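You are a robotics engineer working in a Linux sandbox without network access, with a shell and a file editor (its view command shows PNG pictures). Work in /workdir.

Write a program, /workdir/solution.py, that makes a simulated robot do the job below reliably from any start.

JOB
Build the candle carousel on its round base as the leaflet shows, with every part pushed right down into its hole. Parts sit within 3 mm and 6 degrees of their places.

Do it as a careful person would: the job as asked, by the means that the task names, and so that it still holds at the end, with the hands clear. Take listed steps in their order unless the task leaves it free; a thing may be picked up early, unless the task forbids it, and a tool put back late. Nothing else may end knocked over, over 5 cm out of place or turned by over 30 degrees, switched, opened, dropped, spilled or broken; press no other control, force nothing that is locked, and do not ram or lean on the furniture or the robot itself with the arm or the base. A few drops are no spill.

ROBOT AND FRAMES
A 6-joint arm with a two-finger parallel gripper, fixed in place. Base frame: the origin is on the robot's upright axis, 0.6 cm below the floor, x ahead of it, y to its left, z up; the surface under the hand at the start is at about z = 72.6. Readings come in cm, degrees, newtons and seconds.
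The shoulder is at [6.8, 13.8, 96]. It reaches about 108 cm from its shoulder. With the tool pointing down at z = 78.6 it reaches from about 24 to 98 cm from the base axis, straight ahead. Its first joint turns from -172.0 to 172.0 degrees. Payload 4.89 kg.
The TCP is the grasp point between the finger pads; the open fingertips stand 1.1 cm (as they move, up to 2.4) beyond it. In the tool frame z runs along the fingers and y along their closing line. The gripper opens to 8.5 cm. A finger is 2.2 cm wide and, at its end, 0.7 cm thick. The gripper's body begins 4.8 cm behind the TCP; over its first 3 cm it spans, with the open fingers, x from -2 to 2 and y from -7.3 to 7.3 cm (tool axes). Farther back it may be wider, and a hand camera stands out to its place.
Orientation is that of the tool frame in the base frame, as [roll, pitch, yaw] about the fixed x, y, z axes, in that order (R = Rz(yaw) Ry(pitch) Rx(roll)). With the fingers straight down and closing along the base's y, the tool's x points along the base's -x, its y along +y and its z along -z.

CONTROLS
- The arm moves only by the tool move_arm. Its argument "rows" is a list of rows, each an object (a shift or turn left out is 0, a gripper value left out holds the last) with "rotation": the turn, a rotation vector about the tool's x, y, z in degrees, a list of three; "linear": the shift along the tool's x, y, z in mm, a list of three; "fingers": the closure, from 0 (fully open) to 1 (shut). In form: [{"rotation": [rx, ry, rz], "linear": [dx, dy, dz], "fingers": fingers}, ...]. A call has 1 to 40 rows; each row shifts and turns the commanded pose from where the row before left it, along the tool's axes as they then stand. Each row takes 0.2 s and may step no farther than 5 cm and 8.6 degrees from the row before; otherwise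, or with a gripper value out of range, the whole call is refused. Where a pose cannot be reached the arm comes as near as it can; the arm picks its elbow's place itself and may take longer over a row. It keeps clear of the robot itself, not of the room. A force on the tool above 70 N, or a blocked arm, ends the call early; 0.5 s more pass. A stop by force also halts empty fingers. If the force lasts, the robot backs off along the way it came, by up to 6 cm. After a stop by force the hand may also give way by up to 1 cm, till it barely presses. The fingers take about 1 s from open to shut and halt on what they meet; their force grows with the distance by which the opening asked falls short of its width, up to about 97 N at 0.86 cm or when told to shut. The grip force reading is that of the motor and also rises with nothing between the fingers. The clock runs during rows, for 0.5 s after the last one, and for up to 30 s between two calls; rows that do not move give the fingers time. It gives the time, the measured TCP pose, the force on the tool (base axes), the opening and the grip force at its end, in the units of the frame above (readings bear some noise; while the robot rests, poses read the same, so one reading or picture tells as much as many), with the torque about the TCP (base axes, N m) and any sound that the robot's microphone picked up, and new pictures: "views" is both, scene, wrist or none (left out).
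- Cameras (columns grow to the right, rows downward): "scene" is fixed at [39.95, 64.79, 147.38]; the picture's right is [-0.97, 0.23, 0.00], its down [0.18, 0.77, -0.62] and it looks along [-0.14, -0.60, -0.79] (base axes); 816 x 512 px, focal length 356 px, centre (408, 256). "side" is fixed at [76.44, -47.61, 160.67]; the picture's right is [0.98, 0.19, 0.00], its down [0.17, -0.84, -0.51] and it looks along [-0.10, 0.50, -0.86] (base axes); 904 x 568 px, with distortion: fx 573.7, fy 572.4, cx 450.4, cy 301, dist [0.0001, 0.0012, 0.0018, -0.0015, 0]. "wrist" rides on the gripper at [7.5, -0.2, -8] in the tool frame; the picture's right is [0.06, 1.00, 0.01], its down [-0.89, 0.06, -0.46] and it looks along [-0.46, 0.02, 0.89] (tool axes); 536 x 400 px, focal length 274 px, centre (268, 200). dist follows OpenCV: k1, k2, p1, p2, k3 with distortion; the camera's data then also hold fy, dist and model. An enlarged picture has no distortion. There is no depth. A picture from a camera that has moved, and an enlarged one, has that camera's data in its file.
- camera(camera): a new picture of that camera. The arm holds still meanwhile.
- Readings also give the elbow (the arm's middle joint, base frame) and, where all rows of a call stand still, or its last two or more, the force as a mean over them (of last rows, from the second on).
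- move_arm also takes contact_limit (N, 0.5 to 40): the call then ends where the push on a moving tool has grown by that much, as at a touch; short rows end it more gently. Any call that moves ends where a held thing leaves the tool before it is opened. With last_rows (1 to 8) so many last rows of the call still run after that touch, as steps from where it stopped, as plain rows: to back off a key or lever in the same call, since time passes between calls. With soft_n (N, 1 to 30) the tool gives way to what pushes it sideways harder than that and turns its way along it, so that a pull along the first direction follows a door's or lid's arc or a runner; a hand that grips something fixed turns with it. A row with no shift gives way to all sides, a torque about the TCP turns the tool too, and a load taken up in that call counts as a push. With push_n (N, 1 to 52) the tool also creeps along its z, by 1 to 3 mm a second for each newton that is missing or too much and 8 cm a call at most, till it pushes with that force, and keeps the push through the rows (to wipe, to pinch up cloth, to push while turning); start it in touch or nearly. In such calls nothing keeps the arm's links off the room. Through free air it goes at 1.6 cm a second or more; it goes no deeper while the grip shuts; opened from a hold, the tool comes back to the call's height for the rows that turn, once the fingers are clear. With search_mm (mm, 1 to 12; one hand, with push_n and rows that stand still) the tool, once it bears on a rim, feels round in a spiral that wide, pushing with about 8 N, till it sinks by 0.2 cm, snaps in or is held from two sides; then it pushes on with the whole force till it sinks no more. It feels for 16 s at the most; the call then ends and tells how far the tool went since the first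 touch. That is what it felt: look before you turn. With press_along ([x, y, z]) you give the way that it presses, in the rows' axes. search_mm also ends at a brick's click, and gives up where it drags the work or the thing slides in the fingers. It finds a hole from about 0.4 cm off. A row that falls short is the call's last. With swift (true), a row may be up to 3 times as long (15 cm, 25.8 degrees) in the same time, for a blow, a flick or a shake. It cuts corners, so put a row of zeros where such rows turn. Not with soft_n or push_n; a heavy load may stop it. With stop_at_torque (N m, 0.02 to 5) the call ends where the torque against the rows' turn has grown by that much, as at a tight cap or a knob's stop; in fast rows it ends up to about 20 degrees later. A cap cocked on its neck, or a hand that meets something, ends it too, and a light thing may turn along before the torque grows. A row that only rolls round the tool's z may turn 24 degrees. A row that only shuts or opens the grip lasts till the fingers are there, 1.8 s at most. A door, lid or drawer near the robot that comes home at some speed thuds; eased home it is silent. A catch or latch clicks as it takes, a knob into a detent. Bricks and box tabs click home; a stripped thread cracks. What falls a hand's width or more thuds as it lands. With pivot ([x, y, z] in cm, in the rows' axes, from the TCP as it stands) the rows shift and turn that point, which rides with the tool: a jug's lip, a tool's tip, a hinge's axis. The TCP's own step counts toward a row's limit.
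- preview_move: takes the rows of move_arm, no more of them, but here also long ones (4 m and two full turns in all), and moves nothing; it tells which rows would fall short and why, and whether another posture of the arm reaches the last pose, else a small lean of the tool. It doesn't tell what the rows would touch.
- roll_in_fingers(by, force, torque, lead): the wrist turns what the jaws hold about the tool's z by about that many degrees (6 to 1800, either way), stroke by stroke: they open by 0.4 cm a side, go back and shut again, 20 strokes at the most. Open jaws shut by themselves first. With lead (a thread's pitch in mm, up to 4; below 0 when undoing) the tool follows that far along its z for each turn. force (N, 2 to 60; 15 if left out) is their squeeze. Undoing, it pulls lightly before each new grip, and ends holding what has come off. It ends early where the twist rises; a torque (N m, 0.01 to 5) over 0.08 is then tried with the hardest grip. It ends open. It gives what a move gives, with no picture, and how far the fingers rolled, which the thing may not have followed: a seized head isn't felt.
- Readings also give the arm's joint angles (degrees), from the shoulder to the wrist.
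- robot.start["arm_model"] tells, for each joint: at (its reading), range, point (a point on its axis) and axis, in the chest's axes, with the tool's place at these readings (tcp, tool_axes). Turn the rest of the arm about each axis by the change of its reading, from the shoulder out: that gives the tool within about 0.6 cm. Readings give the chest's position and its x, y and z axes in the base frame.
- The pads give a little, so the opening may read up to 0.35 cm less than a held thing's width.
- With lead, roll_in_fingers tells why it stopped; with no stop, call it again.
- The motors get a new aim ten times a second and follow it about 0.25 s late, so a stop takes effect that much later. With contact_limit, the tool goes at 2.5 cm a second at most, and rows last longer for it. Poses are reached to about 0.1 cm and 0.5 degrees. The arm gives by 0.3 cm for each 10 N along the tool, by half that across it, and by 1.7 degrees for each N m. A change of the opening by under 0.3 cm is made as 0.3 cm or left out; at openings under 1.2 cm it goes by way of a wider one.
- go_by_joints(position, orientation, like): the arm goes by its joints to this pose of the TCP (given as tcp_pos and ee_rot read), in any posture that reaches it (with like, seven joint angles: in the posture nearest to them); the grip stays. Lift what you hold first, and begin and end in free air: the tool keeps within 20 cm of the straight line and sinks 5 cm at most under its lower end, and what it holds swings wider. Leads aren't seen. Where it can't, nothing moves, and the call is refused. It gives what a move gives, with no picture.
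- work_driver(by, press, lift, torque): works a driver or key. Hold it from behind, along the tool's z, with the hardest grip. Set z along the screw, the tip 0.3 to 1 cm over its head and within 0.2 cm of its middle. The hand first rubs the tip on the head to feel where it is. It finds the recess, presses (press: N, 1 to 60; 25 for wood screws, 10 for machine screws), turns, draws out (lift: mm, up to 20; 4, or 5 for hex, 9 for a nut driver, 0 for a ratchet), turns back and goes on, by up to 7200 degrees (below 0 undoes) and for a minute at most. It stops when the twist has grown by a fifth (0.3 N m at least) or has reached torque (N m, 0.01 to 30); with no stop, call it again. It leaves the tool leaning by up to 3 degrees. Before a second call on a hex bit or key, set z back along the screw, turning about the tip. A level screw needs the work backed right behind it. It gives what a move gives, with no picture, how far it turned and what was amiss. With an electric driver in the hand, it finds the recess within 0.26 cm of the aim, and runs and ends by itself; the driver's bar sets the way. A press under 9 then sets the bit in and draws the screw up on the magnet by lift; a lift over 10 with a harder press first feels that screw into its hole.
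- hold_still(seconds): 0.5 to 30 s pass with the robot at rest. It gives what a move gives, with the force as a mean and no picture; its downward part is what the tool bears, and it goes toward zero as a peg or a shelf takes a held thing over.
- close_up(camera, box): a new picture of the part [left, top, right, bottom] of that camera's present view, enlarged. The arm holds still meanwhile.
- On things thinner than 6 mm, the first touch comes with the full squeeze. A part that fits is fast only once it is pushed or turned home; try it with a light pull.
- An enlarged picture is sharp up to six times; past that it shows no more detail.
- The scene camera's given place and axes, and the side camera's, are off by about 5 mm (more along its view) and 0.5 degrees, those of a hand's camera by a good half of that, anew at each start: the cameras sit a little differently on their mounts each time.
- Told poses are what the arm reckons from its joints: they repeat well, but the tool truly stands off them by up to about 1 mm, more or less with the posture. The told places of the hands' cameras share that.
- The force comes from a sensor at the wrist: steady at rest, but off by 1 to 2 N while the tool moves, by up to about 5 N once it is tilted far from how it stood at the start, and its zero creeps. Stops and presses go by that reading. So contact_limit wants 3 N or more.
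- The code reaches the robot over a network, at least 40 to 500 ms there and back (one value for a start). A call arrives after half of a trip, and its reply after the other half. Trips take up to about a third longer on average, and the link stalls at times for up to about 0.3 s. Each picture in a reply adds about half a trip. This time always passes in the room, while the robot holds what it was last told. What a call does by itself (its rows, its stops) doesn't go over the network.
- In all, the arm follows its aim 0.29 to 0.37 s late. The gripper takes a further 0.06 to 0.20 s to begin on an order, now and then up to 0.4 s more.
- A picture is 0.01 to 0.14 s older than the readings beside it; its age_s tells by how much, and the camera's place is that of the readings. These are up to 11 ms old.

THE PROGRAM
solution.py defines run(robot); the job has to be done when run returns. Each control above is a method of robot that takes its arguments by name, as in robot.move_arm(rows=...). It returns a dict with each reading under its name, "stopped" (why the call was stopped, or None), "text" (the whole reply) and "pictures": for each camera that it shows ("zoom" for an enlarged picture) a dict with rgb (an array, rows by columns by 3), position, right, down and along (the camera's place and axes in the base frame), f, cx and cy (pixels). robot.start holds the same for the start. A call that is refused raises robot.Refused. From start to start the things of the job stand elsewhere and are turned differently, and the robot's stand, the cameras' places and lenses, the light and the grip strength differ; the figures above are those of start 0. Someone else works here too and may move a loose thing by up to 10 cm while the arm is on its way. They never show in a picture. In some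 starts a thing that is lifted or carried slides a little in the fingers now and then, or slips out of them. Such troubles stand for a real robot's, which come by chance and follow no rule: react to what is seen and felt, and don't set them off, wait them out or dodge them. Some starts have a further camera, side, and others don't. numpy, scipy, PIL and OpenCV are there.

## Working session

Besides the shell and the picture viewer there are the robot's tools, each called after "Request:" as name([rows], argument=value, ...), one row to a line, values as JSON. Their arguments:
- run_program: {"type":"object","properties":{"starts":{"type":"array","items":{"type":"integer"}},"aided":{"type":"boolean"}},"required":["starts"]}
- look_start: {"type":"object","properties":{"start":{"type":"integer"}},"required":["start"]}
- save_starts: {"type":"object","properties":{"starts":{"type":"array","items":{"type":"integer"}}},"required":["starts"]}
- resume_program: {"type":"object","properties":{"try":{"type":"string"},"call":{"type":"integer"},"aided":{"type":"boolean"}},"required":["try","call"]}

Start 0 reads:
clock: 0.0
tcp_pos: [55.02, 10.74, 108.23]
ee_rot: [-179.9, 0.0, 180.0]
ft_force: [0.0, 0.0, 0.0]
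moment: [0.0, 0.0, 0.0]
finger_gap: 8.52
grip_force: 0.2
joint angles: [-3.1, -0.5, 0.0, 99.4, 98.9, 90.1, -3.1]
elbow: [5.7, 0.7, 138.5]
chest position: [0.01, -0.01, 96.0]
chest axes: [[1.0, -0.0003, 0.0], [0.0003, 1.0, 0.0], [0.0, 0.0, 1.0]]
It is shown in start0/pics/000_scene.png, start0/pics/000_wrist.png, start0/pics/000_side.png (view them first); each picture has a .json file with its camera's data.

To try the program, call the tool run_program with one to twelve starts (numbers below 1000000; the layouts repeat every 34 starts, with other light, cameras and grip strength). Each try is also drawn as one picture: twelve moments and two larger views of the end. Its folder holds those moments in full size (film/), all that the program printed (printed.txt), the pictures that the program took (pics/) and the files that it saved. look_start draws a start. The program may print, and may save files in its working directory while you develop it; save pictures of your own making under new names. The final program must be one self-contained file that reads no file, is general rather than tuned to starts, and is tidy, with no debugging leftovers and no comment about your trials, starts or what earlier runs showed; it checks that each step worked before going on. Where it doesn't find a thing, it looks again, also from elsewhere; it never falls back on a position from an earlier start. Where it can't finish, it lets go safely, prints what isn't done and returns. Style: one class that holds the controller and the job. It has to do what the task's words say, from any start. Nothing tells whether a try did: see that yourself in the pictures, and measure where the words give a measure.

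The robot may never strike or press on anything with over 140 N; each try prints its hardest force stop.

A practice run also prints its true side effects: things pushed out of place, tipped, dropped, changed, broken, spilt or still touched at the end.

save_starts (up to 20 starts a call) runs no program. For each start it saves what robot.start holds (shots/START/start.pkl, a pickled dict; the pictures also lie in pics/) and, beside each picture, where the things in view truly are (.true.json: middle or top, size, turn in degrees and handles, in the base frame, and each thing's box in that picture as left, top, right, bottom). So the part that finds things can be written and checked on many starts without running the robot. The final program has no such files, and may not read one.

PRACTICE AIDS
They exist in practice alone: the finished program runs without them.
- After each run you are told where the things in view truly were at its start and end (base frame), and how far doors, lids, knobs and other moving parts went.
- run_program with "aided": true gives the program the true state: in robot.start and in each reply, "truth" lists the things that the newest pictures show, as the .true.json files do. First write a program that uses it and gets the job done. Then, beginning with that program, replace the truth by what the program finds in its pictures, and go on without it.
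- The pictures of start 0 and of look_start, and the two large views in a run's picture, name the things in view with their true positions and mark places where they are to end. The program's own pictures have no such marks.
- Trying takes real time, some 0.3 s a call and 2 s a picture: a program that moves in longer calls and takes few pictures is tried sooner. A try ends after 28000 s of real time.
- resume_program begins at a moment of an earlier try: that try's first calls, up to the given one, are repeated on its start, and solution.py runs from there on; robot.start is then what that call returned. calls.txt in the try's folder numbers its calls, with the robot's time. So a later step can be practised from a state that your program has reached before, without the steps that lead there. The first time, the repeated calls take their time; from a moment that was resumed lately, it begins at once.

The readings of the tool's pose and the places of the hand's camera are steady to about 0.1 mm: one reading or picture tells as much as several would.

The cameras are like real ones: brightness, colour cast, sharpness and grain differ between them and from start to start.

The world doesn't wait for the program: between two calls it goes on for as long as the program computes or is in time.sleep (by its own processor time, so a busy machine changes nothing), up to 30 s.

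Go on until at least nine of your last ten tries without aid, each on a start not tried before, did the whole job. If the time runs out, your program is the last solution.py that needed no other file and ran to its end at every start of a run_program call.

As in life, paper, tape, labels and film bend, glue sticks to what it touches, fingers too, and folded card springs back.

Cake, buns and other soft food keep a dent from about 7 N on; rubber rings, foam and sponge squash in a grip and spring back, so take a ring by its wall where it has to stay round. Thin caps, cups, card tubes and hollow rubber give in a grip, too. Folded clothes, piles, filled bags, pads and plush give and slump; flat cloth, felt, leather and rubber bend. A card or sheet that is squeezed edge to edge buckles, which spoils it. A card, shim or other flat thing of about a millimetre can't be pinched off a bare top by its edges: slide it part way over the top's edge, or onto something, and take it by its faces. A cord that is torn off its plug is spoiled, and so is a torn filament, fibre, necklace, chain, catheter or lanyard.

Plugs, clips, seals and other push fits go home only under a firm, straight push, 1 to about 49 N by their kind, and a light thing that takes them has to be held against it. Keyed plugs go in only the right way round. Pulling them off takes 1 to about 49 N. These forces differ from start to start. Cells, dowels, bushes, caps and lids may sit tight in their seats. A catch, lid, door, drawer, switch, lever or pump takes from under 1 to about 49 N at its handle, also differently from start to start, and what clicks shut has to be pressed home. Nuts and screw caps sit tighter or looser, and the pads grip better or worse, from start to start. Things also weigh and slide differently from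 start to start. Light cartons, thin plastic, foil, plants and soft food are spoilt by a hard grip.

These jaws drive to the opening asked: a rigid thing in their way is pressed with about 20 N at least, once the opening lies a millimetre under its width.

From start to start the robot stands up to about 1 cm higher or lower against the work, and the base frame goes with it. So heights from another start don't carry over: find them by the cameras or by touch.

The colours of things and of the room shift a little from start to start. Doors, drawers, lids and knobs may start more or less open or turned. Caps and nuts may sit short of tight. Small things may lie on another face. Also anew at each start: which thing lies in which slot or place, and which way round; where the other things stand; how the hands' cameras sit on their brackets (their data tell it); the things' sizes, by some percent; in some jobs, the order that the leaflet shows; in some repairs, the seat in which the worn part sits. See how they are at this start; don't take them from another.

```bash
cd /workdir; ls -laR . | head -50; cat start0/pics/*.json; nproc; free -g; python3 -c "import cv2, scipy, numpy; print(cv2.__version__, scipy.__version__, numpy.__version__)"
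```

```text
.:
total 16
drwxr-xr-x  4 agent agent 4096 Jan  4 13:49 .
drwxr-xr-x 22 root  root  4096 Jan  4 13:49 ..
drwxr-xr-x  2 agent agent 4096 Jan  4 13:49 pics
drwxr-xr-x  3 agent agent 4096 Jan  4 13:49 start0

./pics:
total 8
drwxr-xr-x 2 agent agent 4096 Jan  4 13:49 .
drwxr-xr-x 4 agent agent 4096 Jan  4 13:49 ..

./start0:
total 12
drwxr-xr-x 3 agent agent 4096 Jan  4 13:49 .
drwxr-xr-x 4 agent agent 4096 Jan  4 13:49 ..
drwxr-xr-x 2 agent agent 4096 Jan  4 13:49 pics

./start0/pics:
total 1476
drwxr-xr-x 2 agent agent   4096 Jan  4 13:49 .
drwxr-xr-x 3 agent agent   4096 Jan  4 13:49 ..
-rw-r--r-- 1 agent agent    196 Jan  1  1970 000_scene.json
-rw-r--r-- 1 agent agent 574340 Jan  1  1970 000_scene.png
-rw-r--r-- 1 agent agent    274 Jan  1  1970 000_side.json
-rw-r--r-- 1 agent agent 612553 Jan  1  1970 000_side.png
-rw-r--r-- 1 agent agent    196 Jan  1  1970 000_wrist.json
-rw-r--r-- 1 agent agent 297117 Jan  1  1970 000_wrist.png
{"position": [39.95, 64.79, 147.38], "right": [-0.9741, 0.2262, 0.0], "down": [0.1777, 0.7653, -0.6186], "along": [-0.1399, -0.6026, -0.7857], "f": 355.6, "cx": 408.0, "cy": 256.0, "age_s": 0.019}{"position": [76.44, -47.61, 160.67], "right": [0.9811, 0.1933, 0.0], "down": [0.1661, -0.8433, -0.5112], "along": [-0.0988, 0.5015, -0.8595], "f": 573.7, "cx": 450.4, "cy": 301.0, "fy": 572.4, "dist": [0.0001, 0.0012, 0.0018, -0.0015, 0], "model": "radial", "age_s": 0.047}{"position": [47.55, 10.61, 116.13], "right": [-0.0604, 0.9981, -0.0105], "down": [0.8853, 0.0584, 0.4613], "along": [0.461, 0.0185, -0.8872], "f": 273.7, "cx": 268.0, "cy": 200.0, "age_s": 0.026}2
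               total        used        free      shared  buff/cache   available
Mem:               3           0           3           0           0           3
Swap:              0           0           0
4.12.0 1.16.1 2.3.5
```

View /workdir/start0/pics/000_scene.png

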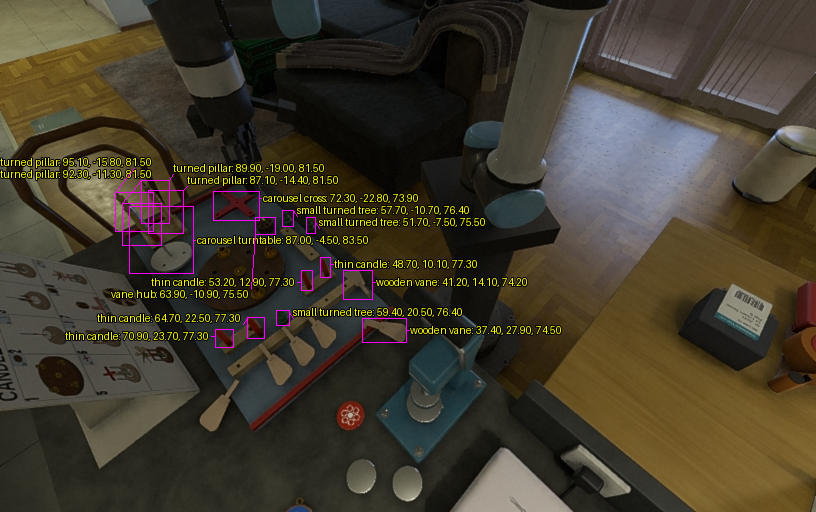

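View /workdir/start0/pics/000_wrist.png

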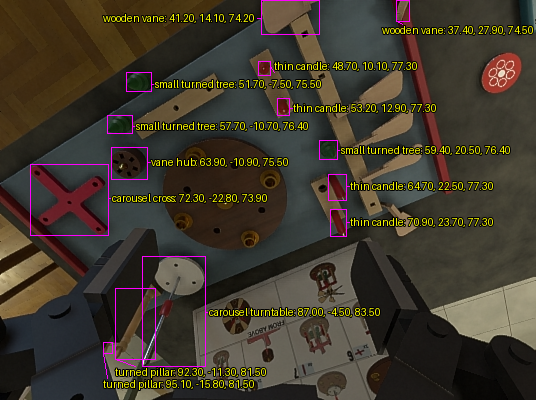

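View /workdir/start0/pics/000_side.png

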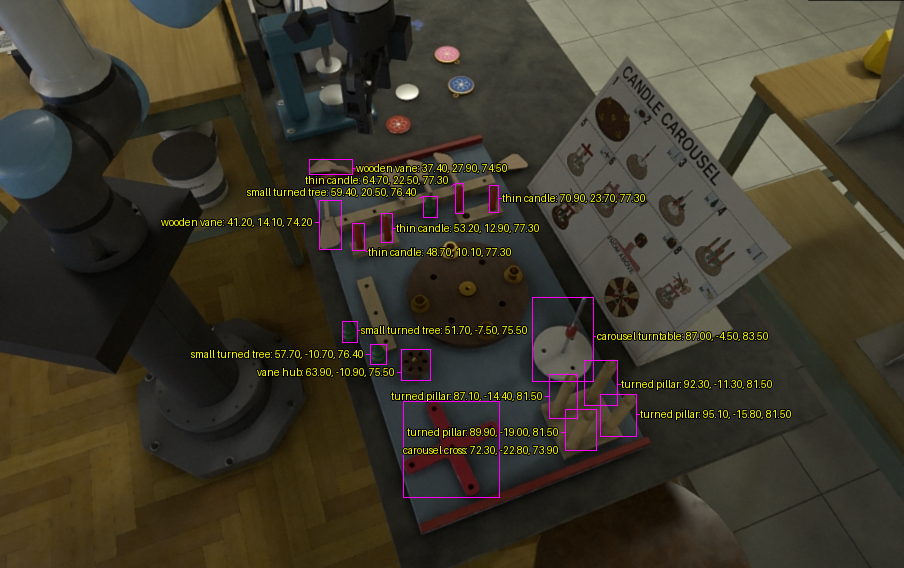

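Request:
save_starts(starts=[0,1,2,3,4,5,6,7,8,9,10,11,12,13,14,15,16,17,18,19])

```text
shots/0: start.pkl, pics/000_scene.true.json, pics/000_wrist.true.json, pics/000_side.true.json
shots/1: start.pkl, pics/000_scene.true.json, pics/000_wrist.true.json, pics/000_side.true.json
shots/2: start.pkl, pics/000_scene.true.json, pics/000_wrist.true.json, pics/000_side.true.json
shots/3: start.pkl, pics/000_scene.true.json, pics/000_wrist.true.json, pics/000_side.true.json
shots/4: start.pkl, pics/000_scene.true.json, pics/000_wrist.true.json, pics/000_side.true.json
shots/5: start.pkl, pics/000_scene.true.json, pics/000_wrist.true.json, pics/000_side.true.json
shots/6: start.pkl, pics/000_scene.true.json, pics/000_wrist.true.json, pics/000_side.true.json
shots/7: start.pkl, pics/000_scene.true.json, pics/000_wrist.true.json, pics/000_side.true.json
shots/8: start.pkl, pics/000_scene.true.json, pics/000_wrist.true.json, pics/000_side.true.json
shots/9: start.pkl, pics/000_scene.true.json, pics/000_wrist.true.json, pics/000_side.true.json
shots/10: start.pkl, pics/000_scene.true.json, pics/000_wrist.true.json, pics/000_side.true.json
shots/11: start.pkl, pics/000_scene.true.json, pics/000_wrist.true.json, pics/000_side.true.json
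shots/12: start.pkl, pics/000_scene.true.json, pics/000_wrist.true.json, pics/000_side.true.json
shots/13: start.pkl, pics/000_scene.true.json, pics/000_wrist.true.json, pics/000_side.true.json
shots/14: start.pkl, pics/000_scene.true.json, pics/000_wrist.true.json, pics/000_side.true.json
shots/15: start.pkl, pics/000_scene.true.json, pics/000_wrist.true.json, pics/000_side.true.json
start 16: the simulator could not run this start; take another
shots/17: start.pkl, pics/000_scene.true.json, pics/000_wrist.true.json, pics/000_side.true.json
shots/18: start.pkl, pics/000_scene.true.json, pics/000_wrist.true.json, pics/000_side.true.json
shots/19: start.pkl, pics/000_scene.true.json, pics/000_wrist.true.json, pics/000_side.true.json
```

Request:
look_start(start=1)

```text
clock: 0.0
tcp_pos: [28.84, 34.44, 100.84]
ee_rot: [180.0, 0.0, -179.9]
ft_force: [0.0, 0.0, 0.0]
moment: [0.0, 0.0, 0.0]
finger_gap: 8.51
grip_force: 0.1
joint angles: [37.5, -10.9, 0.0, 119.8, 109.0, 90.0, 37.4]
elbow: [-0.82, -4.31, 137.7]
chest position: [-0.02, -0.01, 95.99]
chest axes: [[1.0, 0.0003, 0.0], [-0.0003, 1.0, 0.0], [0.0, 0.0, 1.0]]
pictures: runs/002_start1/pics/000_scene.png, runs/002_start1/pics/000_wrist.png, runs/002_start1/pics/000_side.png
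```

```bash
cd /workdir; ls -R shots/0 runs; for c in scene wrist side; do cat shots/0/pics/000_$c.true.json; echo; done; python3 -c "
import pickle
d=pickle.load(open('shots/0/start.pkl','rb'))
for k,v in d.items():
    if k=='pictures':
        for c,p in v.items(): print(c,{a:(b if a!='rgb' else b.shape) for a,b in p.items()})
    else: print(k,v)
"
```

```text
runs:
002_start1

runs/002_start1:
pics

runs/002_start1/pics:
000_scene.json
000_scene.png
000_side.json
000_side.png
000_wrist.json
000_wrist.png

shots/0:
pics
start.pkl

shots/0/pics:
000_scene.json
000_scene.png
000_scene.true.json
000_side.json
000_side.png
000_side.true.json
000_wrist.json
000_wrist.png
000_wrist.true.json
{"time_s": 0.0, "things": [{"name": "carousel turntable", "centre": [87.0, -4.5, 83.5], "size": [9.7, 9.7, 19.4], "yaw": -84.0, "tilt": 0, "foot_top_z": [73.7, 93.2], "box": [129, 206, 193, 273]}, {"name": "small turned tree", "centre": [57.7, -10.7, 76.4], "size": [2.5, 2.5, 5.9], "yaw": -114.0, "tilt": 0, "foot_top_z": [73.4, 79.3], "box": [282, 210, 293, 226]}, {"name": "small turned tree", "centre": [51.7, -7.5, 75.5], "size": [2.5, 2.5, 5.9], "yaw": -85.0, "tilt": 0, "foot_top_z": [72.6, 78.5], "box": [306, 217, 315, 233]}, {"name": "small turned tree", "centre": [59.4, 20.5, 76.4], "size": [2.5, 2.5, 5.9], "yaw": 138.0, "tilt": 0, "foot_top_z": [73.4, 79.3], "box": [276, 310, 289, 325]}, {"name": "turned pillar", "centre": [87.1, -14.4, 81.5], "size": [2.2, 2.2, 15.5], "yaw": -59.0, "tilt": 0, "foot_top_z": [73.7, 89.2], "box": [148, 190, 183, 233]}, {"name": "turned pillar", "centre": [92.3, -11.3, 81.5], "size": [2.2, 2.2, 15.5], "yaw": 90.0, "tilt": 0, "foot_top_z": [73.7, 89.2], "box": [122, 203, 161, 245]}, {"name": "turned pillar", "centre": [89.9, -19.0, 81.5], "size": [2.2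, 2.2, 15.5], "yaw": -59.0, "tilt": 0, "foot_top_z": [73.7, 89.2], "box": [141, 180, 169, 223]}, {"name": "turned pillar", "centre": [95.1, -15.8, 81.5], "size": [2.2, 2.2, 15.5], "yaw": 125.0, "tilt": 0, "foot_top_z": [73.7, 89.2], "box": [115, 192, 153, 231]}, {"name": "carousel cross", "centre": [72.3, -22.8, 73.9], "size": [15.5, 15.5, 1.0], "yaw": 36.0, "tilt": 0, "foot_top_z": [73.4, 74.4], "box": [213, 191, 259, 220]}, {"name": "thin candle", "centre": [48.7, 10.1, 77.3], "size": [1.4, 1.4, 7.7], "yaw": 103.0, "tilt": 0, "foot_top_z": [73.4, 81.2], "box": [320, 257, 330, 277]}, {"name": "thin candle", "centre": [53.2, 12.9, 77.3], "size": [1.4, 1.4, 7.7], "yaw": -16.0, "tilt": 0, "foot_top_z": [73.4, 81.2], "box": [301, 270, 312, 290]}, {"name": "thin candle", "centre": [64.7, 22.5, 77.3], "size": [1.4, 1.4, 7.7], "yaw": 4.0, "tilt": 0, "foot_top_z": [73.4, 81.2], "box": [247, 317, 264, 338]}, {"name": "thin candle", "centre": [70.9, 23.7, 77.3], "size": [1.4, 1.4, 7.7], "yaw": 76.0, "tilt": 0, "foot_top_z": [73.4, 81.2], "box": [215, 329, 233, 347]}, {"name": "vane hub", "centre": [63.9, -10.9, 75.5], "size": [4.6, 4.6, 4.1], "yaw": 132.0, "tilt": 0, "foot_top_z": [73.4, 77.5], "box": [255, 217, 275, 234]}, {"name": "wooden vane", "centre": [41.2, 14.1, 74.2], "size": [9.9, 3.9, 3.0], "yaw": -69.0, "tilt": 14, "foot_top_z": [71.5, 76.9], "box": [343, 270, 372, 299]}, {"name": "wooden vane", "centre": [37.4, 27.9, 74.5], "size": [9.9, 3.9, 3.0], "yaw": 159.0, "tilt": 38, "foot_top_z": [70.3, 78.6], "box": [362, 318, 406, 342]}]}
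{"time_s": 0.0, "things": [{"name": "carousel turntable", "centre": [87.0, -4.5, 83.5], "size": [9.7, 9.7, 19.4], "yaw": -84.0, "tilt": 0, "foot_top_z": [73.7, 93.2], "box": [142, 256, 205, 366]}, {"name": "small turned tree", "centre": [57.7, -10.7, 76.4], "size": [2.5, 2.5, 5.9], "yaw": -114.0, "tilt": 0, "foot_top_z": [73.4, 79.3], "box": [107, 115, 132, 133]}, {"name": "small turned tree", "centre": [51.7, -7.5, 75.5], "size": [2.5, 2.5, 5.9], "yaw": -85.0, "tilt": 0, "foot_top_z": [72.6, 78.5], "box": [126, 72, 151, 91]}, {"name": "small turned tree", "centre": [59.4, 20.5, 76.4], "size": [2.5, 2.5, 5.9], "yaw": 138.0, "tilt": 0, "foot_top_z": [73.4, 79.3], "box": [319, 140, 337, 159]}, {"name": "turned pillar", "centre": [87.1, -14.4, 81.5], "size": [2.2, 2.2, 15.5], "yaw": -59.0, "tilt": 0, "foot_top_z": [73.7, 89.2]}, {"name": "turned pillar", "centre": [92.3, -11.3, 81.5], "size": [2.2, 2.2, 15.5], "yaw": 90.0, "tilt": 0, "foot_top_z": [73.7, 89.2], "box": [115, 288, 155, 359]}, {"name": "turned pillar", "centre": [89.9, -19.0, 81.5], "size": [2.2, 2.2, 15.5], "yaw": -59.0, "tilt": 0, "foot_top_z": [73.7, 89.2]}, {"name": "turned pillar", "centre": [95.1, -15.8, 81.5], "size": [2.2, 2.2, 15.5], "yaw": 125.0, "tilt": 0, "foot_top_z": [73.7, 89.2], "box": [103, 342, 112, 353]}, {"name": "carousel cross", "centre": [72.3, -22.8, 73.9], "size": [15.5, 15.5, 1.0], "yaw": 36.0, "tilt": 0, "foot_top_z": [73.4, 74.4], "box": [30, 164, 108, 235]}, {"name": "thin candle", "centre": [48.7, 10.1, 77.3], "size": [1.4, 1.4, 7.7], "yaw": 103.0, "tilt": 0, "foot_top_z": [73.4, 81.2], "box": [258, 61, 270, 75]}, {"name": "thin candle", "centre": [53.2, 12.9, 77.3], "size": [1.4, 1.4, 7.7], "yaw": -16.0, "tilt": 0, "foot_top_z": [73.4, 81.2], "box": [277, 98, 289, 115]}, {"name":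 "thin candle", "centre": [64.7, 22.5, 77.3], "size": [1.4, 1.4, 7.7], "yaw": 4.0, "tilt": 0, "foot_top_z": [73.4, 81.2], "box": [328, 174, 346, 200]}, {"name": "thin candle", "centre": [70.9, 23.7, 77.3], "size": [1.4, 1.4, 7.7], "yaw": 76.0, "tilt": 0, "foot_top_z": [73.4, 81.2], "box": [330, 209, 346, 236]}, {"name": "vane hub", "centre": [63.9, -10.9, 75.5], "size": [4.6, 4.6, 4.1], "yaw": 132.0, "tilt": 0, "foot_top_z": [73.4, 77.5], "box": [111, 147, 147, 179]}, {"name": "wooden vane", "centre": [41.2, 14.1, 74.2], "size": [9.9, 3.9, 3.0], "yaw": -69.0, "tilt": 14, "foot_top_z": [71.5, 76.9], "box": [261, 0, 319, 34]}, {"name": "wooden vane", "centre": [37.4, 27.9, 74.5], "size": [9.9, 3.9, 3.0], "yaw": 159.0, "tilt": 38, "foot_top_z": [70.3, 78.6], "box": [396, 0, 409, 21]}]}
{"time_s": 0.0, "things": [{"name": "carousel turntable", "centre": [87.0, -4.5, 83.5], "size": [9.7, 9.7, 19.4], "yaw": -84.0, "tilt": 0, "foot_top_z": [73.7, 93.2], "box": [532, 297, 593, 381]}, {"name": "small turned tree", "centre": [57.7, -10.7, 76.4], "size": [2.5, 2.5, 5.9], "yaw": -114.0, "tilt": 0, "foot_top_z": [73.4, 79.3], "box": [370, 344, 386, 364]}, {"name": "small turned tree", "centre": [51.7, -7.5, 75.5], "size": [2.5, 2.5, 5.9], "yaw": -85.0, "tilt": 0, "foot_top_z": [72.6, 78.5], "box": [342, 321, 357, 342]}, {"name": "small turned tree", "centre": [59.4, 20.5, 76.4], "size": [2.5, 2.5, 5.9], "yaw": 138.0, "tilt": 0, "foot_top_z": [73.4, 79.3], "box": [423, 196, 437, 217]}, {"name": "turned pillar", "centre": [87.1, -14.4, 81.5], "size": [2.2, 2.2, 15.5], "yaw": -59.0, "tilt": 0, "foot_top_z": [73.7, 89.2], "box": [549, 374, 577, 418]}, {"name": "turned pillar", "centre": [92.3, -11.3, 81.5], "size": [2.2, 2.2, 15.5], "yaw": 90.0, "tilt": 0, "foot_top_z": [73.7, 89.2], "box":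 [584, 360, 617, 405]}, {"name": "turned pillar", "centre": [89.9, -19.0, 81.5], "size": [2.2, 2.2, 15.5], "yaw": -59.0, "tilt": 0, "foot_top_z": [73.7, 89.2], "box": [565, 409, 596, 450]}, {"name": "turned pillar", "centre": [95.1, -15.8, 81.5], "size": [2.2, 2.2, 15.5], "yaw": 125.0, "tilt": 0, "foot_top_z": [73.7, 89.2], "box": [600, 394, 636, 436]}, {"name": "carousel cross", "centre": [72.3, -22.8, 73.9], "size": [15.5, 15.5, 1.0], "yaw": 36.0, "tilt": 0, "foot_top_z": [73.4, 74.4], "box": [403, 401, 499, 497]}, {"name": "thin candle", "centre": [48.7, 10.1, 77.3], "size": [1.4, 1.4, 7.7], "yaw": 103.0, "tilt": 0, "foot_top_z": [73.4, 81.2], "box": [352, 223, 364, 250]}, {"name": "thin candle", "centre": [53.2, 12.9, 77.3], "size": [1.4, 1.4, 7.7], "yaw": -16.0, "tilt": 0, "foot_top_z": [73.4, 81.2], "box": [381, 213, 392, 242]}, {"name": "thin candle", "centre": [64.7, 22.5, 77.3], "size": [1.4, 1.4, 7.7], "yaw": 4.0, "tilt": 0, "foot_top_z": [73.4, 81.2], "box": [455, 183, 463, 213]}, {"name": "thin candle", "centre": [70.9, 23.7, 77.3], "size": [1.4, 1.4, 7.7], "yaw": 76.0, "tilt": 0, "foot_top_z": [73.4, 81.2], "box": [489, 185, 498, 212]}, {"name": "vane hub", "centre": [63.9, -10.9, 75.5], "size": [4.6, 4.6, 4.1], "yaw": 132.0, "tilt": 0, "foot_top_z": [73.4, 77.5], "box": [401, 349, 430, 380]}, {"name": "wooden vane", "centre": [41.2, 14.1, 74.2], "size": [9.9, 3.9, 3.0], "yaw": -69.0, "tilt": 14, "foot_top_z": [71.5, 76.9], "box": [319, 200, 341, 249]}, {"name": "wooden vane", "centre": [37.4, 27.9, 74.5], "size": [9.9, 3.9, 3.0], "yaw": 159.0, "tilt": 38, "foot_top_z": [70.3, 78.6], "box": [309, 159, 352, 174]}]}
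stopped None
text clock: 0.0
tcp_pos: [55.02, 10.74, 108.23]
ee_rot: [-179.9, 0.0, 180.0]
ft_force: [0.0, 0.0, 0.0]
moment: [0.0, 0.0, 0.0]
finger_gap: 8.52
grip_force: 0.2
joint angles: [-3.1, -0.5, 0.0, 99.4, 98.9, 90.1, -3.1]
elbow: [5.7, 0.7, 138.5]
chest position: [0.01, -0.01, 96.0]
chest axes: [[1.0, -0.0003, 0.0], [0.0003, 1.0, 0.0], [0.0, 0.0, 1.0]]
clock 0.0
tcp_pos [55.02, 10.74, 108.23]
ee_rot [-179.9, 0.0, 180.0]
ft_force [0.0, 0.0, 0.0]
moment [0.0, 0.0, 0.0]
finger_gap 8.52
grip_force 0.2
joint angles [-3.1, -0.5, 0.0, 99.4, 98.9, 90.1, -3.1]
elbow [5.7, 0.7, 138.5]
chest position [0.01, -0.01, 96.0]
chest axes [[1.0, -0.0003, 0.0], [0.0003, 1.0, 0.0], [0.0, 0.0, 1.0]]
scene {'position': array([ 39.95,  64.79, 147.38]), 'right': array([-0.9741,  0.2262,  0.    ]), 'down': array([ 0.1777,  0.7653, -0.6186]), 'along': array([-0.1399, -0.6026, -0.7857]), 'f': 355.6, 'cx': 408.0, 'cy': 256.0, 'age_s': 0.019, 'rgb': (512, 816, 3)}
wrist {'position': array([ 47.55,  10.61, 116.13]), 'right': array([-0.0604,  0.9981, -0.0105]), 'down': array([0.8853, 0.0584, 0.4613]), 'along': array([ 0.461 ,  0.0185, -0.8872]), 'f': 273.7, 'cx': 268.0, 'cy': 200.0, 'age_s': 0.026, 'rgb': (400, 536, 3)}
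side {'position': array([ 76.44, -47.61, 160.67]), 'right': array([0.9811, 0.1933, 0.    ]), 'down': array([ 0.1661, -0.8433, -0.5112]), 'along': array([-0.0988,  0.5015, -0.8595]), 'f': 573.7, 'cx': 450.4, 'cy': 301.0, 'fy': 572.4, 'dist': array([ 0.0001,  0.0012,  0.0018, -0.0015,  0.    ]), 'model': 'radial', 'age_s': 0.047, 'rgb': (568, 904, 3)}
arm_model {'at': [-3.08, -0.5, 0.0, 99.42, 98.95, 90.06, -3.15], 'range': [[-170.0, 170.0], [-95.0, 112.0], [0.0, 0.0], [2.0, 164.0], [-66.0, 273.0], [-170.0, 170.0], [-175.0, 175.0]], 'point': [[6.0, 0.0, 0.0], [6.74, 13.78, 0.0], [6.74, 13.78, 0.0], [5.67, 0.72, 42.5], [44.34, -1.36, 36.42], [45.02, 11.32, 36.42], [55.01, 10.77, 26.43]], 'axis': [[0.0, 0.0, 1.0], [0.0538, 0.9986, 0.0], [0.0, 0.0, 0.0], [0.0538, 0.9986, 0.0], [-0.0538, -0.9986, 0.0], [-0.9986, 0.0538, -0.0005], [0.0004, -0.0011, -1.0]], 'slides': [False, False, False, False, False, False, False], 'tcp': [55.02, 10.76, 12.22], 'tool_axes': [[-1.0, -0.0011, -0.0004], [-0.0011, 1.0, -0.0011], [0.0004, -0.0011, -1.0]]}
```

View /workdir/runs/002_start1/pics/000_side.png

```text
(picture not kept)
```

View /workdir/runs/002_start1/pics/000_scene.png

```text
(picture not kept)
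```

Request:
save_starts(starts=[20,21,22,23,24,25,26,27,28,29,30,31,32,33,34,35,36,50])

```text
shots/20: start.pkl, pics/000_scene.true.json, pics/000_wrist.true.json, pics/000_side.true.json
shots/21: start.pkl, pics/000_scene.true.json, pics/000_wrist.true.json, pics/000_side.true.json
shots/22: start.pkl, pics/000_scene.true.json, pics/000_wrist.true.json, pics/000_side.true.json
shots/23: start.pkl, pics/000_scene.true.json, pics/000_wrist.true.json, pics/000_side.true.json
shots/24: start.pkl, pics/000_scene.true.json, pics/000_wrist.true.json, pics/000_side.true.json
shots/25: start.pkl, pics/000_scene.true.json, pics/000_wrist.true.json, pics/000_side.true.json
shots/26: start.pkl, pics/000_scene.true.json, pics/000_wrist.true.json, pics/000_side.true.json
shots/27: start.pkl, pics/000_scene.true.json, pics/000_wrist.true.json, pics/000_side.true.json
shots/28: start.pkl, pics/000_scene.true.json, pics/000_wrist.true.json, pics/000_side.true.json
shots/29: start.pkl, pics/000_scene.true.json, pics/000_wrist.true.json, pics/000_side.true.json
shots/30: start.pkl, pics/000_scene.true.json, pics/000_wrist.true.json, pics/000_side.true.json
shots/31: start.pkl, pics/000_scene.true.json, pics/000_wrist.true.json, pics/000_side.true.json
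shots/32: start.pkl, pics/000_scene.true.json, pics/000_wrist.true.json, pics/000_side.true.json
shots/33: start.pkl, pics/000_scene.true.json, pics/000_wrist.true.json, pics/000_side.true.json
shots/34: start.pkl, pics/000_scene.true.json, pics/000_wrist.true.json, pics/000_side.true.json
shots/35: start.pkl, pics/000_scene.true.json, pics/000_wrist.true.json, pics/000_side.true.json
shots/36: start.pkl, pics/000_scene.true.json, pics/000_wrist.true.json, pics/000_side.true.json
shots/50: start.pkl, pics/000_scene.true.json, pics/000_wrist.true.json, pics/000_side.true.json
```

```bash
cd /workdir; mkdir -p v; cat > tools_sum.py <<'E'
import pickle,json,glob,os,numpy as np
for s in sorted(int(x) for x in os.listdir('shots')):
    if not os.path.exists(f'shots/{s}/start.pkl'): continue
    d=pickle.load(open(f'shots/{s}/start.pkl','rb'))
    T={}
    for f in glob.glob(f'shots/{s}/pics/*.true.json'):
        for t in json.load(open(f))['things']:
            T[(t['name'],tuple(t['centre']))]=t
    print('==',s,d['tcp_pos'],d['ee_rot'],d['chest position'],[ (c,p['rgb'].shape[:2],round(p['f']),np.round(p['position']).tolist()) for c,p in d['pictures'].items()])
    names={}
    for (n,c),t in T.items(): names.setdefault(n,[]).append(t)
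    for n,ts in names.items():
        print('   ',n,ts[0]['size'],' '.join(f"({t['centre'][0]},{t['centre'][1]},{t['foot_top_z'][0]} y{t['yaw']:.0f} t{t['tilt']})" for t in ts))
E
python3 tools_sum.py | head -90
```

```text
== 0 [55.02, 10.74, 108.23] [-179.9, 0.0, 180.0] [0.01, -0.01, 96.0] [('scene', (512, 816), 356, [40.0, 65.0, 147.0]), ('wrist', (400, 536), 274, [48.0, 11.0, 116.0]), ('side', (568, 904), 574, [76.0, -48.0, 161.0])]
    carousel turntable [9.7, 9.7, 19.4] (87.0,-4.5,73.7 y-84 t0)
    small turned tree [2.5, 2.5, 5.9] (57.7,-10.7,73.4 y-114 t0) (51.7,-7.5,72.6 y-85 t0) (59.4,20.5,73.4 y138 t0)
    turned pillar [2.2, 2.2, 15.5] (87.1,-14.4,73.7 y-59 t0) (92.3,-11.3,73.7 y90 t0) (89.9,-19.0,73.7 y-59 t0) (95.1,-15.8,73.7 y125 t0)
    carousel cross [15.5, 15.5, 1.0] (72.3,-22.8,73.4 y36 t0)
    thin candle [1.4, 1.4, 7.7] (48.7,10.1,73.4 y103 t0) (53.2,12.9,73.4 y-16 t0) (64.7,22.5,73.4 y4 t0) (70.9,23.7,73.4 y76 t0)
    vane hub [4.6, 4.6, 4.1] (63.9,-10.9,73.4 y132 t0)
    wooden vane [9.9, 3.9, 3.0] (41.2,14.1,71.5 y-69 t14) (37.4,27.9,70.3 y159 t38)
== 1 [28.84, 34.44, 100.84] [180.0, 0.0, -179.9] [-0.02, -0.01, 95.99] [('scene', (512, 816), 381, [22.0, -50.0, 147.0]), ('wrist', (400, 536), 242, [21.0, 34.0, 109.0]), ('side', (568, 904), 583, [65.0, -62.0, 140.0])]
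    carousel turntable [9.7, 9.7, 19.5] (80.9,5.2,73.1 y-173 t0)
    small turned tree [2.5, 2.5, 5.9] (48.5,1.0,72.8 y-1 t0) (34.8,14.4,71.9 y172 t0) (54.2,3.0,72.8 y-124 t0)
    turned pillar [2.2, 2.2, 15.5] (81.7,-4.7,73.1 y71 t0) (86.6,-1.1,73.1 y2 t0) (84.8,-9.1,73.1 y74 t0) (89.8,-5.5,73.1 y-88 t0)
    carousel cross [15.5, 15.5, 1.0] (70.0,-13.3,72.8 y94 t0)
    thin candle [1.4, 1.4, 7.8] (41.3,16.8,72.8 y119 t0) (45.6,20.0,72.8 y-46 t0) (58.2,29.1,72.8 y-177 t0) (62.5,32.2,72.8 y168 t0)
    vane hub [4.7, 4.7, 4.1] (57.5,-3.5,72.8 y110 t0)
    wooden vane [9.9, 4.0, 3.1] (34.0,25.2,73.1 y126 t4) (38.6,28.5,73.1 y126 t4)
== 2 [39.71, 47.2, 102.39] [-180.0, 0.0, -180.0] [-0.0, -0.0, 96.01] [('scene', (512, 816), 353, [22.0, -65.0, 131.0]), ('wrist', (400, 536), 252, [32.0, 48.0, 111.0]), ('side', (568, 904), 750, [110.0, -99.0, 190.0])]
    carousel turntable [10.0, 10.0, 20.1] (78.9,28.3,73.1 y-38 t0)
    small turned tree [2.6, 2.6, 6.1] (32.2,23.0,71.9 y150 t0) (45.7,16.2,72.8 y162 t0) (52.0,14.7,73.1 y-38 t0)
    turned pillar [2.2, 2.2, 16.0] (82.6,18.7,73.1 y103 t0) (86.5,23.7,73.1 y47 t0) (87.0,15.4,73.1 y-112 t0) (90.8,20.3,73.1 y-131 t0)
    carousel cross [16.0, 16.0, 1.0] (72.4,4.9,72.8 y40 t0)
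    thin candle [1.4, 1.4, 8.0] (36.5,28.5,72.8 y41 t0) (39.9,32.8,72.8 y28 t0) (51.5,43.7,72.8 y-98 t0) (50.2,50.0,72.8 y86 t0)
    vane hub [4.8, 4.8, 4.2] (59.7,9.4,72.8 y-100 t0)
    wooden vane [10.2, 4.1, 3.2] (26.9,34.7,73.2 y142 t4) (30.5,39.2,73.2 y142 t4)
== 3 [60.42, 17.26, 98.89] [-180.0, 0.0, -180.0] [0.01, -0.0, 96.0] [('scene', (512, 816), 307, [5.0, 50.0, 131.0]), ('wrist', (400, 536), 251, [53.0, 18.0, 107.0]), ('side', (568, 904), 567, [8.0, 52.0, 154.0])]
    carousel turntable [9.2, 9.2, 18.6] (81.5,31.2,74.0 y10 t0)
    small turned tree [2.4, 2.4, 5.6] (47.4,26.2,74.7 y-165 t0) (58.7,20.9,73.8 y-89 t0) (44.3,22.3,72.9 y-130 t0)
    turned pillar [2.1, 2.1, 14.8] (84.3,22.1,74.0 y-41 t0) (88.2,26.5,74.0 y-137 t0) (88.1,18.8,74.0 y23 t0) (92.0,23.1,74.0 y122 t0)
    carousel cross [14.8, 14.8, 0.9] (75.6,11.5,73.8 y34 t0)
    thin candle [1.3, 1.3, 7.4] (41.3,35.7,73.8 y46 t0) (46.9,34.8,73.8 y-114 t0) (57.2,46.8,73.8 y38 t0) (57.0,54.2,73.8 y167 t0)
    vane hub [4.4, 4.4, 3.9] (55.9,12.9,72.9 y-137 t15)
    wooden vane [9.4, 3.8, 2.9] (33.9,39.8,74.1 y139 t4) (37.4,43.9,74.1 y139 t4)
== 4 [52.67, 19.16, 106.56] [-180.0, 0.0, 180.0] [0.02, -0.0, 95.98] [('scene', (512, 816), 274, [5.0, 50.0, 130.0]), ('wrist', (400, 536), 238, [45.0, 19.0, 115.0]), ('side', (568, 904), 538, [-0.0, 58.0, 166.0])]
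    carousel turntable [9.8, 9.8, 19.6] (77.4,45.6,72.4 y104 t0)
    small turned tree [2.5, 2.5, 6.0] (40.0,53.6,72.1 y-84 t0) (63.8,61.7,72.1 y-51 t0) (39.1,34.4,71.2 y72 t0)
    turned pillar [2.2, 2.2, 15.6] (80.9,36.2,72.4 y-83 t0) (84.7,41.1,72.4 y108 t0) (85.1,32.9,72.4 y-164 t0) (88.9,37.7,72.4 y140 t0)
    carousel cross [15.6, 15.6, 1.0] (70.0,22.7,72.1 y19 t0)
    thin candle [1.4, 1.4, 7.8] (34.4,43.7,72.1 y147 t0) (39.2,50.2,72.1 y-126 t0) (48.9,62.5,72.1 y158 t0) (52.2,66.7,72.1 y-137 t0)
    vane hub [4.7, 4.7, 4.1] (59.1,27.7,72.1 y133 t0)
    wooden vane [10.0, 4.0, 3.1] (29.6,41.7,69.6 y110 t90) (22.6,58.9,69.9 y-17 t35)
== 5 [54.55, 13.06, 106.33] [-179.9, 0.1, -179.9] [0.0, 0.01, 96.0] [('scene', (512, 816), 340, [40.0, 50.0, 148.0]), ('wrist', (400, 536), 246, [47.0, 13.0, 114.0]), ('side', (568, 904), 555, [1.0, 53.0, 157.0])]
    carousel turntable [10.0, 10.0, 20.0] (78.7,49.8,74.0 y86 t0)
    small turned tree [2.6, 2.6, 6.1] (46.3,56.7,73.7 y-95 t0) (42.5,36.1,72.8 y-44 t0) (53.4,27.7,72.8 y15 t0)
    turned pillar [2.2, 2.2, 15.9] (82.7,40.3,74.0 y22 t0) (86.4,45.4,74.0 y-46 t0) (87.1,37.1,74.0 y13 t0) (90.8,42.2,74.0 y143 t0)
    carousel cross [15.9, 15.9, 1.0] (74.2,27.0,73.7 y105 t0)
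    thin candle [1.4, 1.4, 8.0] (36.4,48.5,73.7 y116 t0) (42.2,52.2,73.7 y-168 t0) (49.0,65.9,73.7 y80 t0) (52.2,70.3,73.7 y82 t0)
    vane hub [4.8, 4.8, 4.2] (59.0,33.5,73.7 y122 t0)
    wooden vane [10.2, 4.1, 3.1] (36.7,40.8,71.2 y-28 t30) (28.8,55.6,71.2 y50 t31)
== 6 [53.04, 18.07, 108.35] [179.9, 0.0, 179.8] [0.0, -0.01, 95.98] [('scene', (512, 816), 383, [40.0, 50.0, 131.0]), ('wrist', (400, 536), 282, [45.0, 18.0, 117.0]), ('side', (568, 904), 591, [91.0, -50.0, 155.0])]
    carousel turntable [9.5, 9.5, 19.1] (88.9,1.4,73.7 y-70 t0)
    small turned tree [2.5, 2.5, 5.8] (59.5,-7.1,73.4 y170 t0) (41.6,19.1,72.6 y-38 t0) (45.1,13.6,72.6 y130 t0)
    turned pillar [2.1, 2.1, 15.2] (89.0,-8.4,73.7 y151 t0) (94.1,-5.2,73.7 y-73 t0) (91.5,-15.6,73.7 y-160 t0) (96.8,-9.7,73.7 y17 t0)
    carousel cross [15.2, 15.2, 1.0] (74.4,-17.6,73.4 y-8 t0)
    thin candle [1.3, 1.3, 7.6] (51.0,13.2,73.4 y44 t0) (55.6,18.5,73.4 y52 t0) (70.0,24.0,73.4 y-78 t0) (73.0,29.2,73.4 y17 t0)
    vane hub [4.6, 4.6, 4.0] (53.1,-1.7,72.5 y114 t12)
    wooden vane [9.7, 3.9, 3.0] (44.7,24.5,73.8 y121 t4) (49.4,27.4,73.8 y121 t4)
== 7 [18.91, 43.73, 96.72] [-180.0, 0.0, -179.9] [0.01, 0.0, 95.99] [('scene', (512, 816), 415, [22.0, -50.0, 131.0]), ('wrist', (400, 536), 253, [11.0, 43.0, 105.0]), ('side', (568, 904), 599, [71.0, -45.0, 139.0])]
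    carousel turntable [9.6, 9.6, 19.3] (75.4,29.8,72.9 y-40 t0)
    small turned tree [2.5, 2.5, 5.8] (22.5,32.3,71.7 y165 t0) (47.1,11.7,71.7 y-150 t0) (68.4,45.3,71.7 y-60 t0)
    turned pillar [2.1, 2.1, 15.3] (78.5,20.5,72.9 y-40 t0) (82.4,25.1,72.9 y48 t0) (82.5,17.1,72.9 y25 t0) (86.4,21.7,72.9 y80 t0)
    carousel cross [15.3, 15.3, 1.0] (68.5,7.6,72.6 y-177 t0)
    thin candle [1.3, 1.3, 7.7] (34.7,31.6,72.6 y-108 t0) (38.1,35.6,72.6 y10 t0) (46.5,49.2,72.6 y89 t0) (49.6,53.2,72.6 y79 t0)
    vane hub [4.6, 4.6, 4.0] (53.7,13.0,72.6 y-115 t0)
    wooden vane [9.8, 3.9, 3.0] (18.0,41.3,70.7 y-16 t37) (29.4,42.1,72.9 y140 t4)
== 8 [54.3, 25.11, 105.59] [180.0, 0.0, 179.9] [-0.0, -0.02, 96.02] [('scene', (512, 816), 310, [5.0, 65.0, 130.0]), ('wrist', (400, 536), 260, [46.0, 25.0, 114.0]), ('side', (568, 904), 646, [-34.0, 55.0, 134.0])]
    carousel turntable [9.3, 9.3, 18.6] (69.6,47.3,72.2 y130 t0)
    small turned tree [2.4, 2.4, 5.7] (45.1,24.9,71.1 y-92 t0) (13.9,45.4,71.1 y141 t0) (47.6,29.1,71.9 y97 t0)
    turned pillar [2.1, 2.1, 14.8] (73.9,38.8,72.2 y-32 t0) (77.0,43.8,72.2 y7 t0) (78.2,36.1,72.2 y57 t0) (81.3,41.1,72.2 y171 t0)
    carousel cross [14.8, 14.8, 0.9] (65.2,25.3,71.9 y123 t0)
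    thin candle [1.3, 1.3, 7.4] (32.8,43.2,71.9 y91 t0) (33.1,47.7,71.9 y-163 t0) (40.9,60.3,71.9 y56 t0) (43.6,64.6,71.9 y-58 t0)
    vane hub [4.4, 4.4, 3.9] (38.1,29.3,71.1 y-123 t0)
    wooden vane [9.5, 3.8, 2.9] (21.0,48.1,72.2 y148 t4) (37.2,54.1,69.6 y-135 t31)
== 9 [57.34, 14.45, 105.31] [-180.0, -0.1, 179.9] [0.0, 0.0, 96.0] [('scene', (512, 816), 301, [40.0, 65.0, 130.0]), ('wrist', (400, 536), 275, [49.0, 14.0, 113.0]), ('side', (568, 904), 587, [96.0, -29.0, 140.0])]
    carousel turntable [9.2, 9.2, 18.6] (83.2,32.7,72.8 y104 t0)
    small turned tree [2.4, 2.4, 5.6] (37.2,59.4,71.7 y13 t0) (78.3,43.7,72.5 y146 t0) (40.2,35.3,72.5 y88 t0)
    turned pillar [2.1, 2.1, 14.8] (85.9,23.6,72.8 y-123 t0) (89.8,27.9,72.8 y146 t0) (89.6,20.2,72.8 y-173 t0) (93.5,24.5,72.8 y-172 t0)
    carousel cross [14.8, 14.8, 0.9] (76.4,12.4,72.5 y168 t0)
    thin candle [1.3, 1.3, 7.4] (45.9,33.9,72.5 y-41 t0) (47.5,39.8,72.5 y28 t0) (57.5,50.7,72.5 y-142 t0) (62.4,52.6,72.5 y-106 t0)
    vane hub [4.4, 4.4, 3.9] (59.6,16.6,72.5 y-134 t0)
    wooden vane [9.4, 3.8, 2.9] (25.7,47.4,69.5 y137 t36) (39.3,46.4,72.8 y137 t4)
== 10 [30.82, 50.83, 99.42] [-180.0, 0.0, -180.0] [-0.01, -0.02, 96.01] [('scene', (512, 816), 370, [5.0, -50.0, 146.0]), ('wrist', (400, 536), 239, [23.0, 51.0, 108.0]), ('side', (568, 904), 612, [77.0, -28.0, 163.0])]
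    carousel turntable [9.4, 9.4, 18.9] (83.9,23.0,72.4 y-4 t0)
    small turned tree [2.4, 2.4, 5.7] (40.4,30.6,72.2 y50 t0) (53.5,12.3,71.3 y-50 t0) (45.1,25.6,72.2 y94 t0)
    turned pillar [2.1, 2.1, 15.0] (85.1,13.5,72.4 y116 t0) (89.8,17.2,72.4 y-7 t0) (88.4,9.4,72.4 y151 t0) (93.0,13.1,72.4 y118 t0)
    carousel cross [15.0, 15.0, 0.9] (74.5,4.7,72.2 y72 t0)
    thin candle [1.3, 1.3, 7.5] (42.8,33.9,72.2 y163 t0) (46.8,36.7,72.2 y-175 t0) (59.3,46.4,72.2 y101 t0) (64.9,48.3,72.2 y-128 t0)
    vane hub [4.5, 4.5, 3.9] (60.6,13.1,72.2 y-99 t0)
    wooden vane [9.6, 3.8, 3.0] (37.7,40.2,72.5 y129 t4) (37.0,53.1,69.0 y-140 t31)
== 11 [29.93, 46.34, 102.86] [180.0, 0.0, -180.0] [0.0, 0.01, 96.0] [('scene', (512, 816), 274, [40.0, 65.0, 131.0]), ('wrist', (400, 536), 266, [22.0, 47.0, 111.0]), ('side', (568, 904), 584, [62.0, -37.0, 156.0])]
    carousel turntable [9.8, 9.8, 19.7] (81.5,24.4,73.8 y74 t0)Traceback (most recent call last):
  File "/workdir/tools_sum.py", line 13, in <module>
    print('   ',n,ts[0]['size'],' '.join(f"({t['centre'][0]},{t['centre'][1]},{t['foot_top_z'][0]} y{t['yaw']:.0f} t{t['tilt']})" for t in ts))
    ~~~~~^^^^^^^^^^^^^^^^^^^^^^^^^^^^^^^^^^^^^^^^^^^^^^^^^^^^^^^^^^^^^^^^^^^^^^^^^^^^^^^^^^^^^^^^^^^^^^^^^^^^^^^^^^^^^^^^^^^^^^^^^^^^^^^^^^^^^^
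BrokenPipeError: [Errno 32] Broken pipe
```

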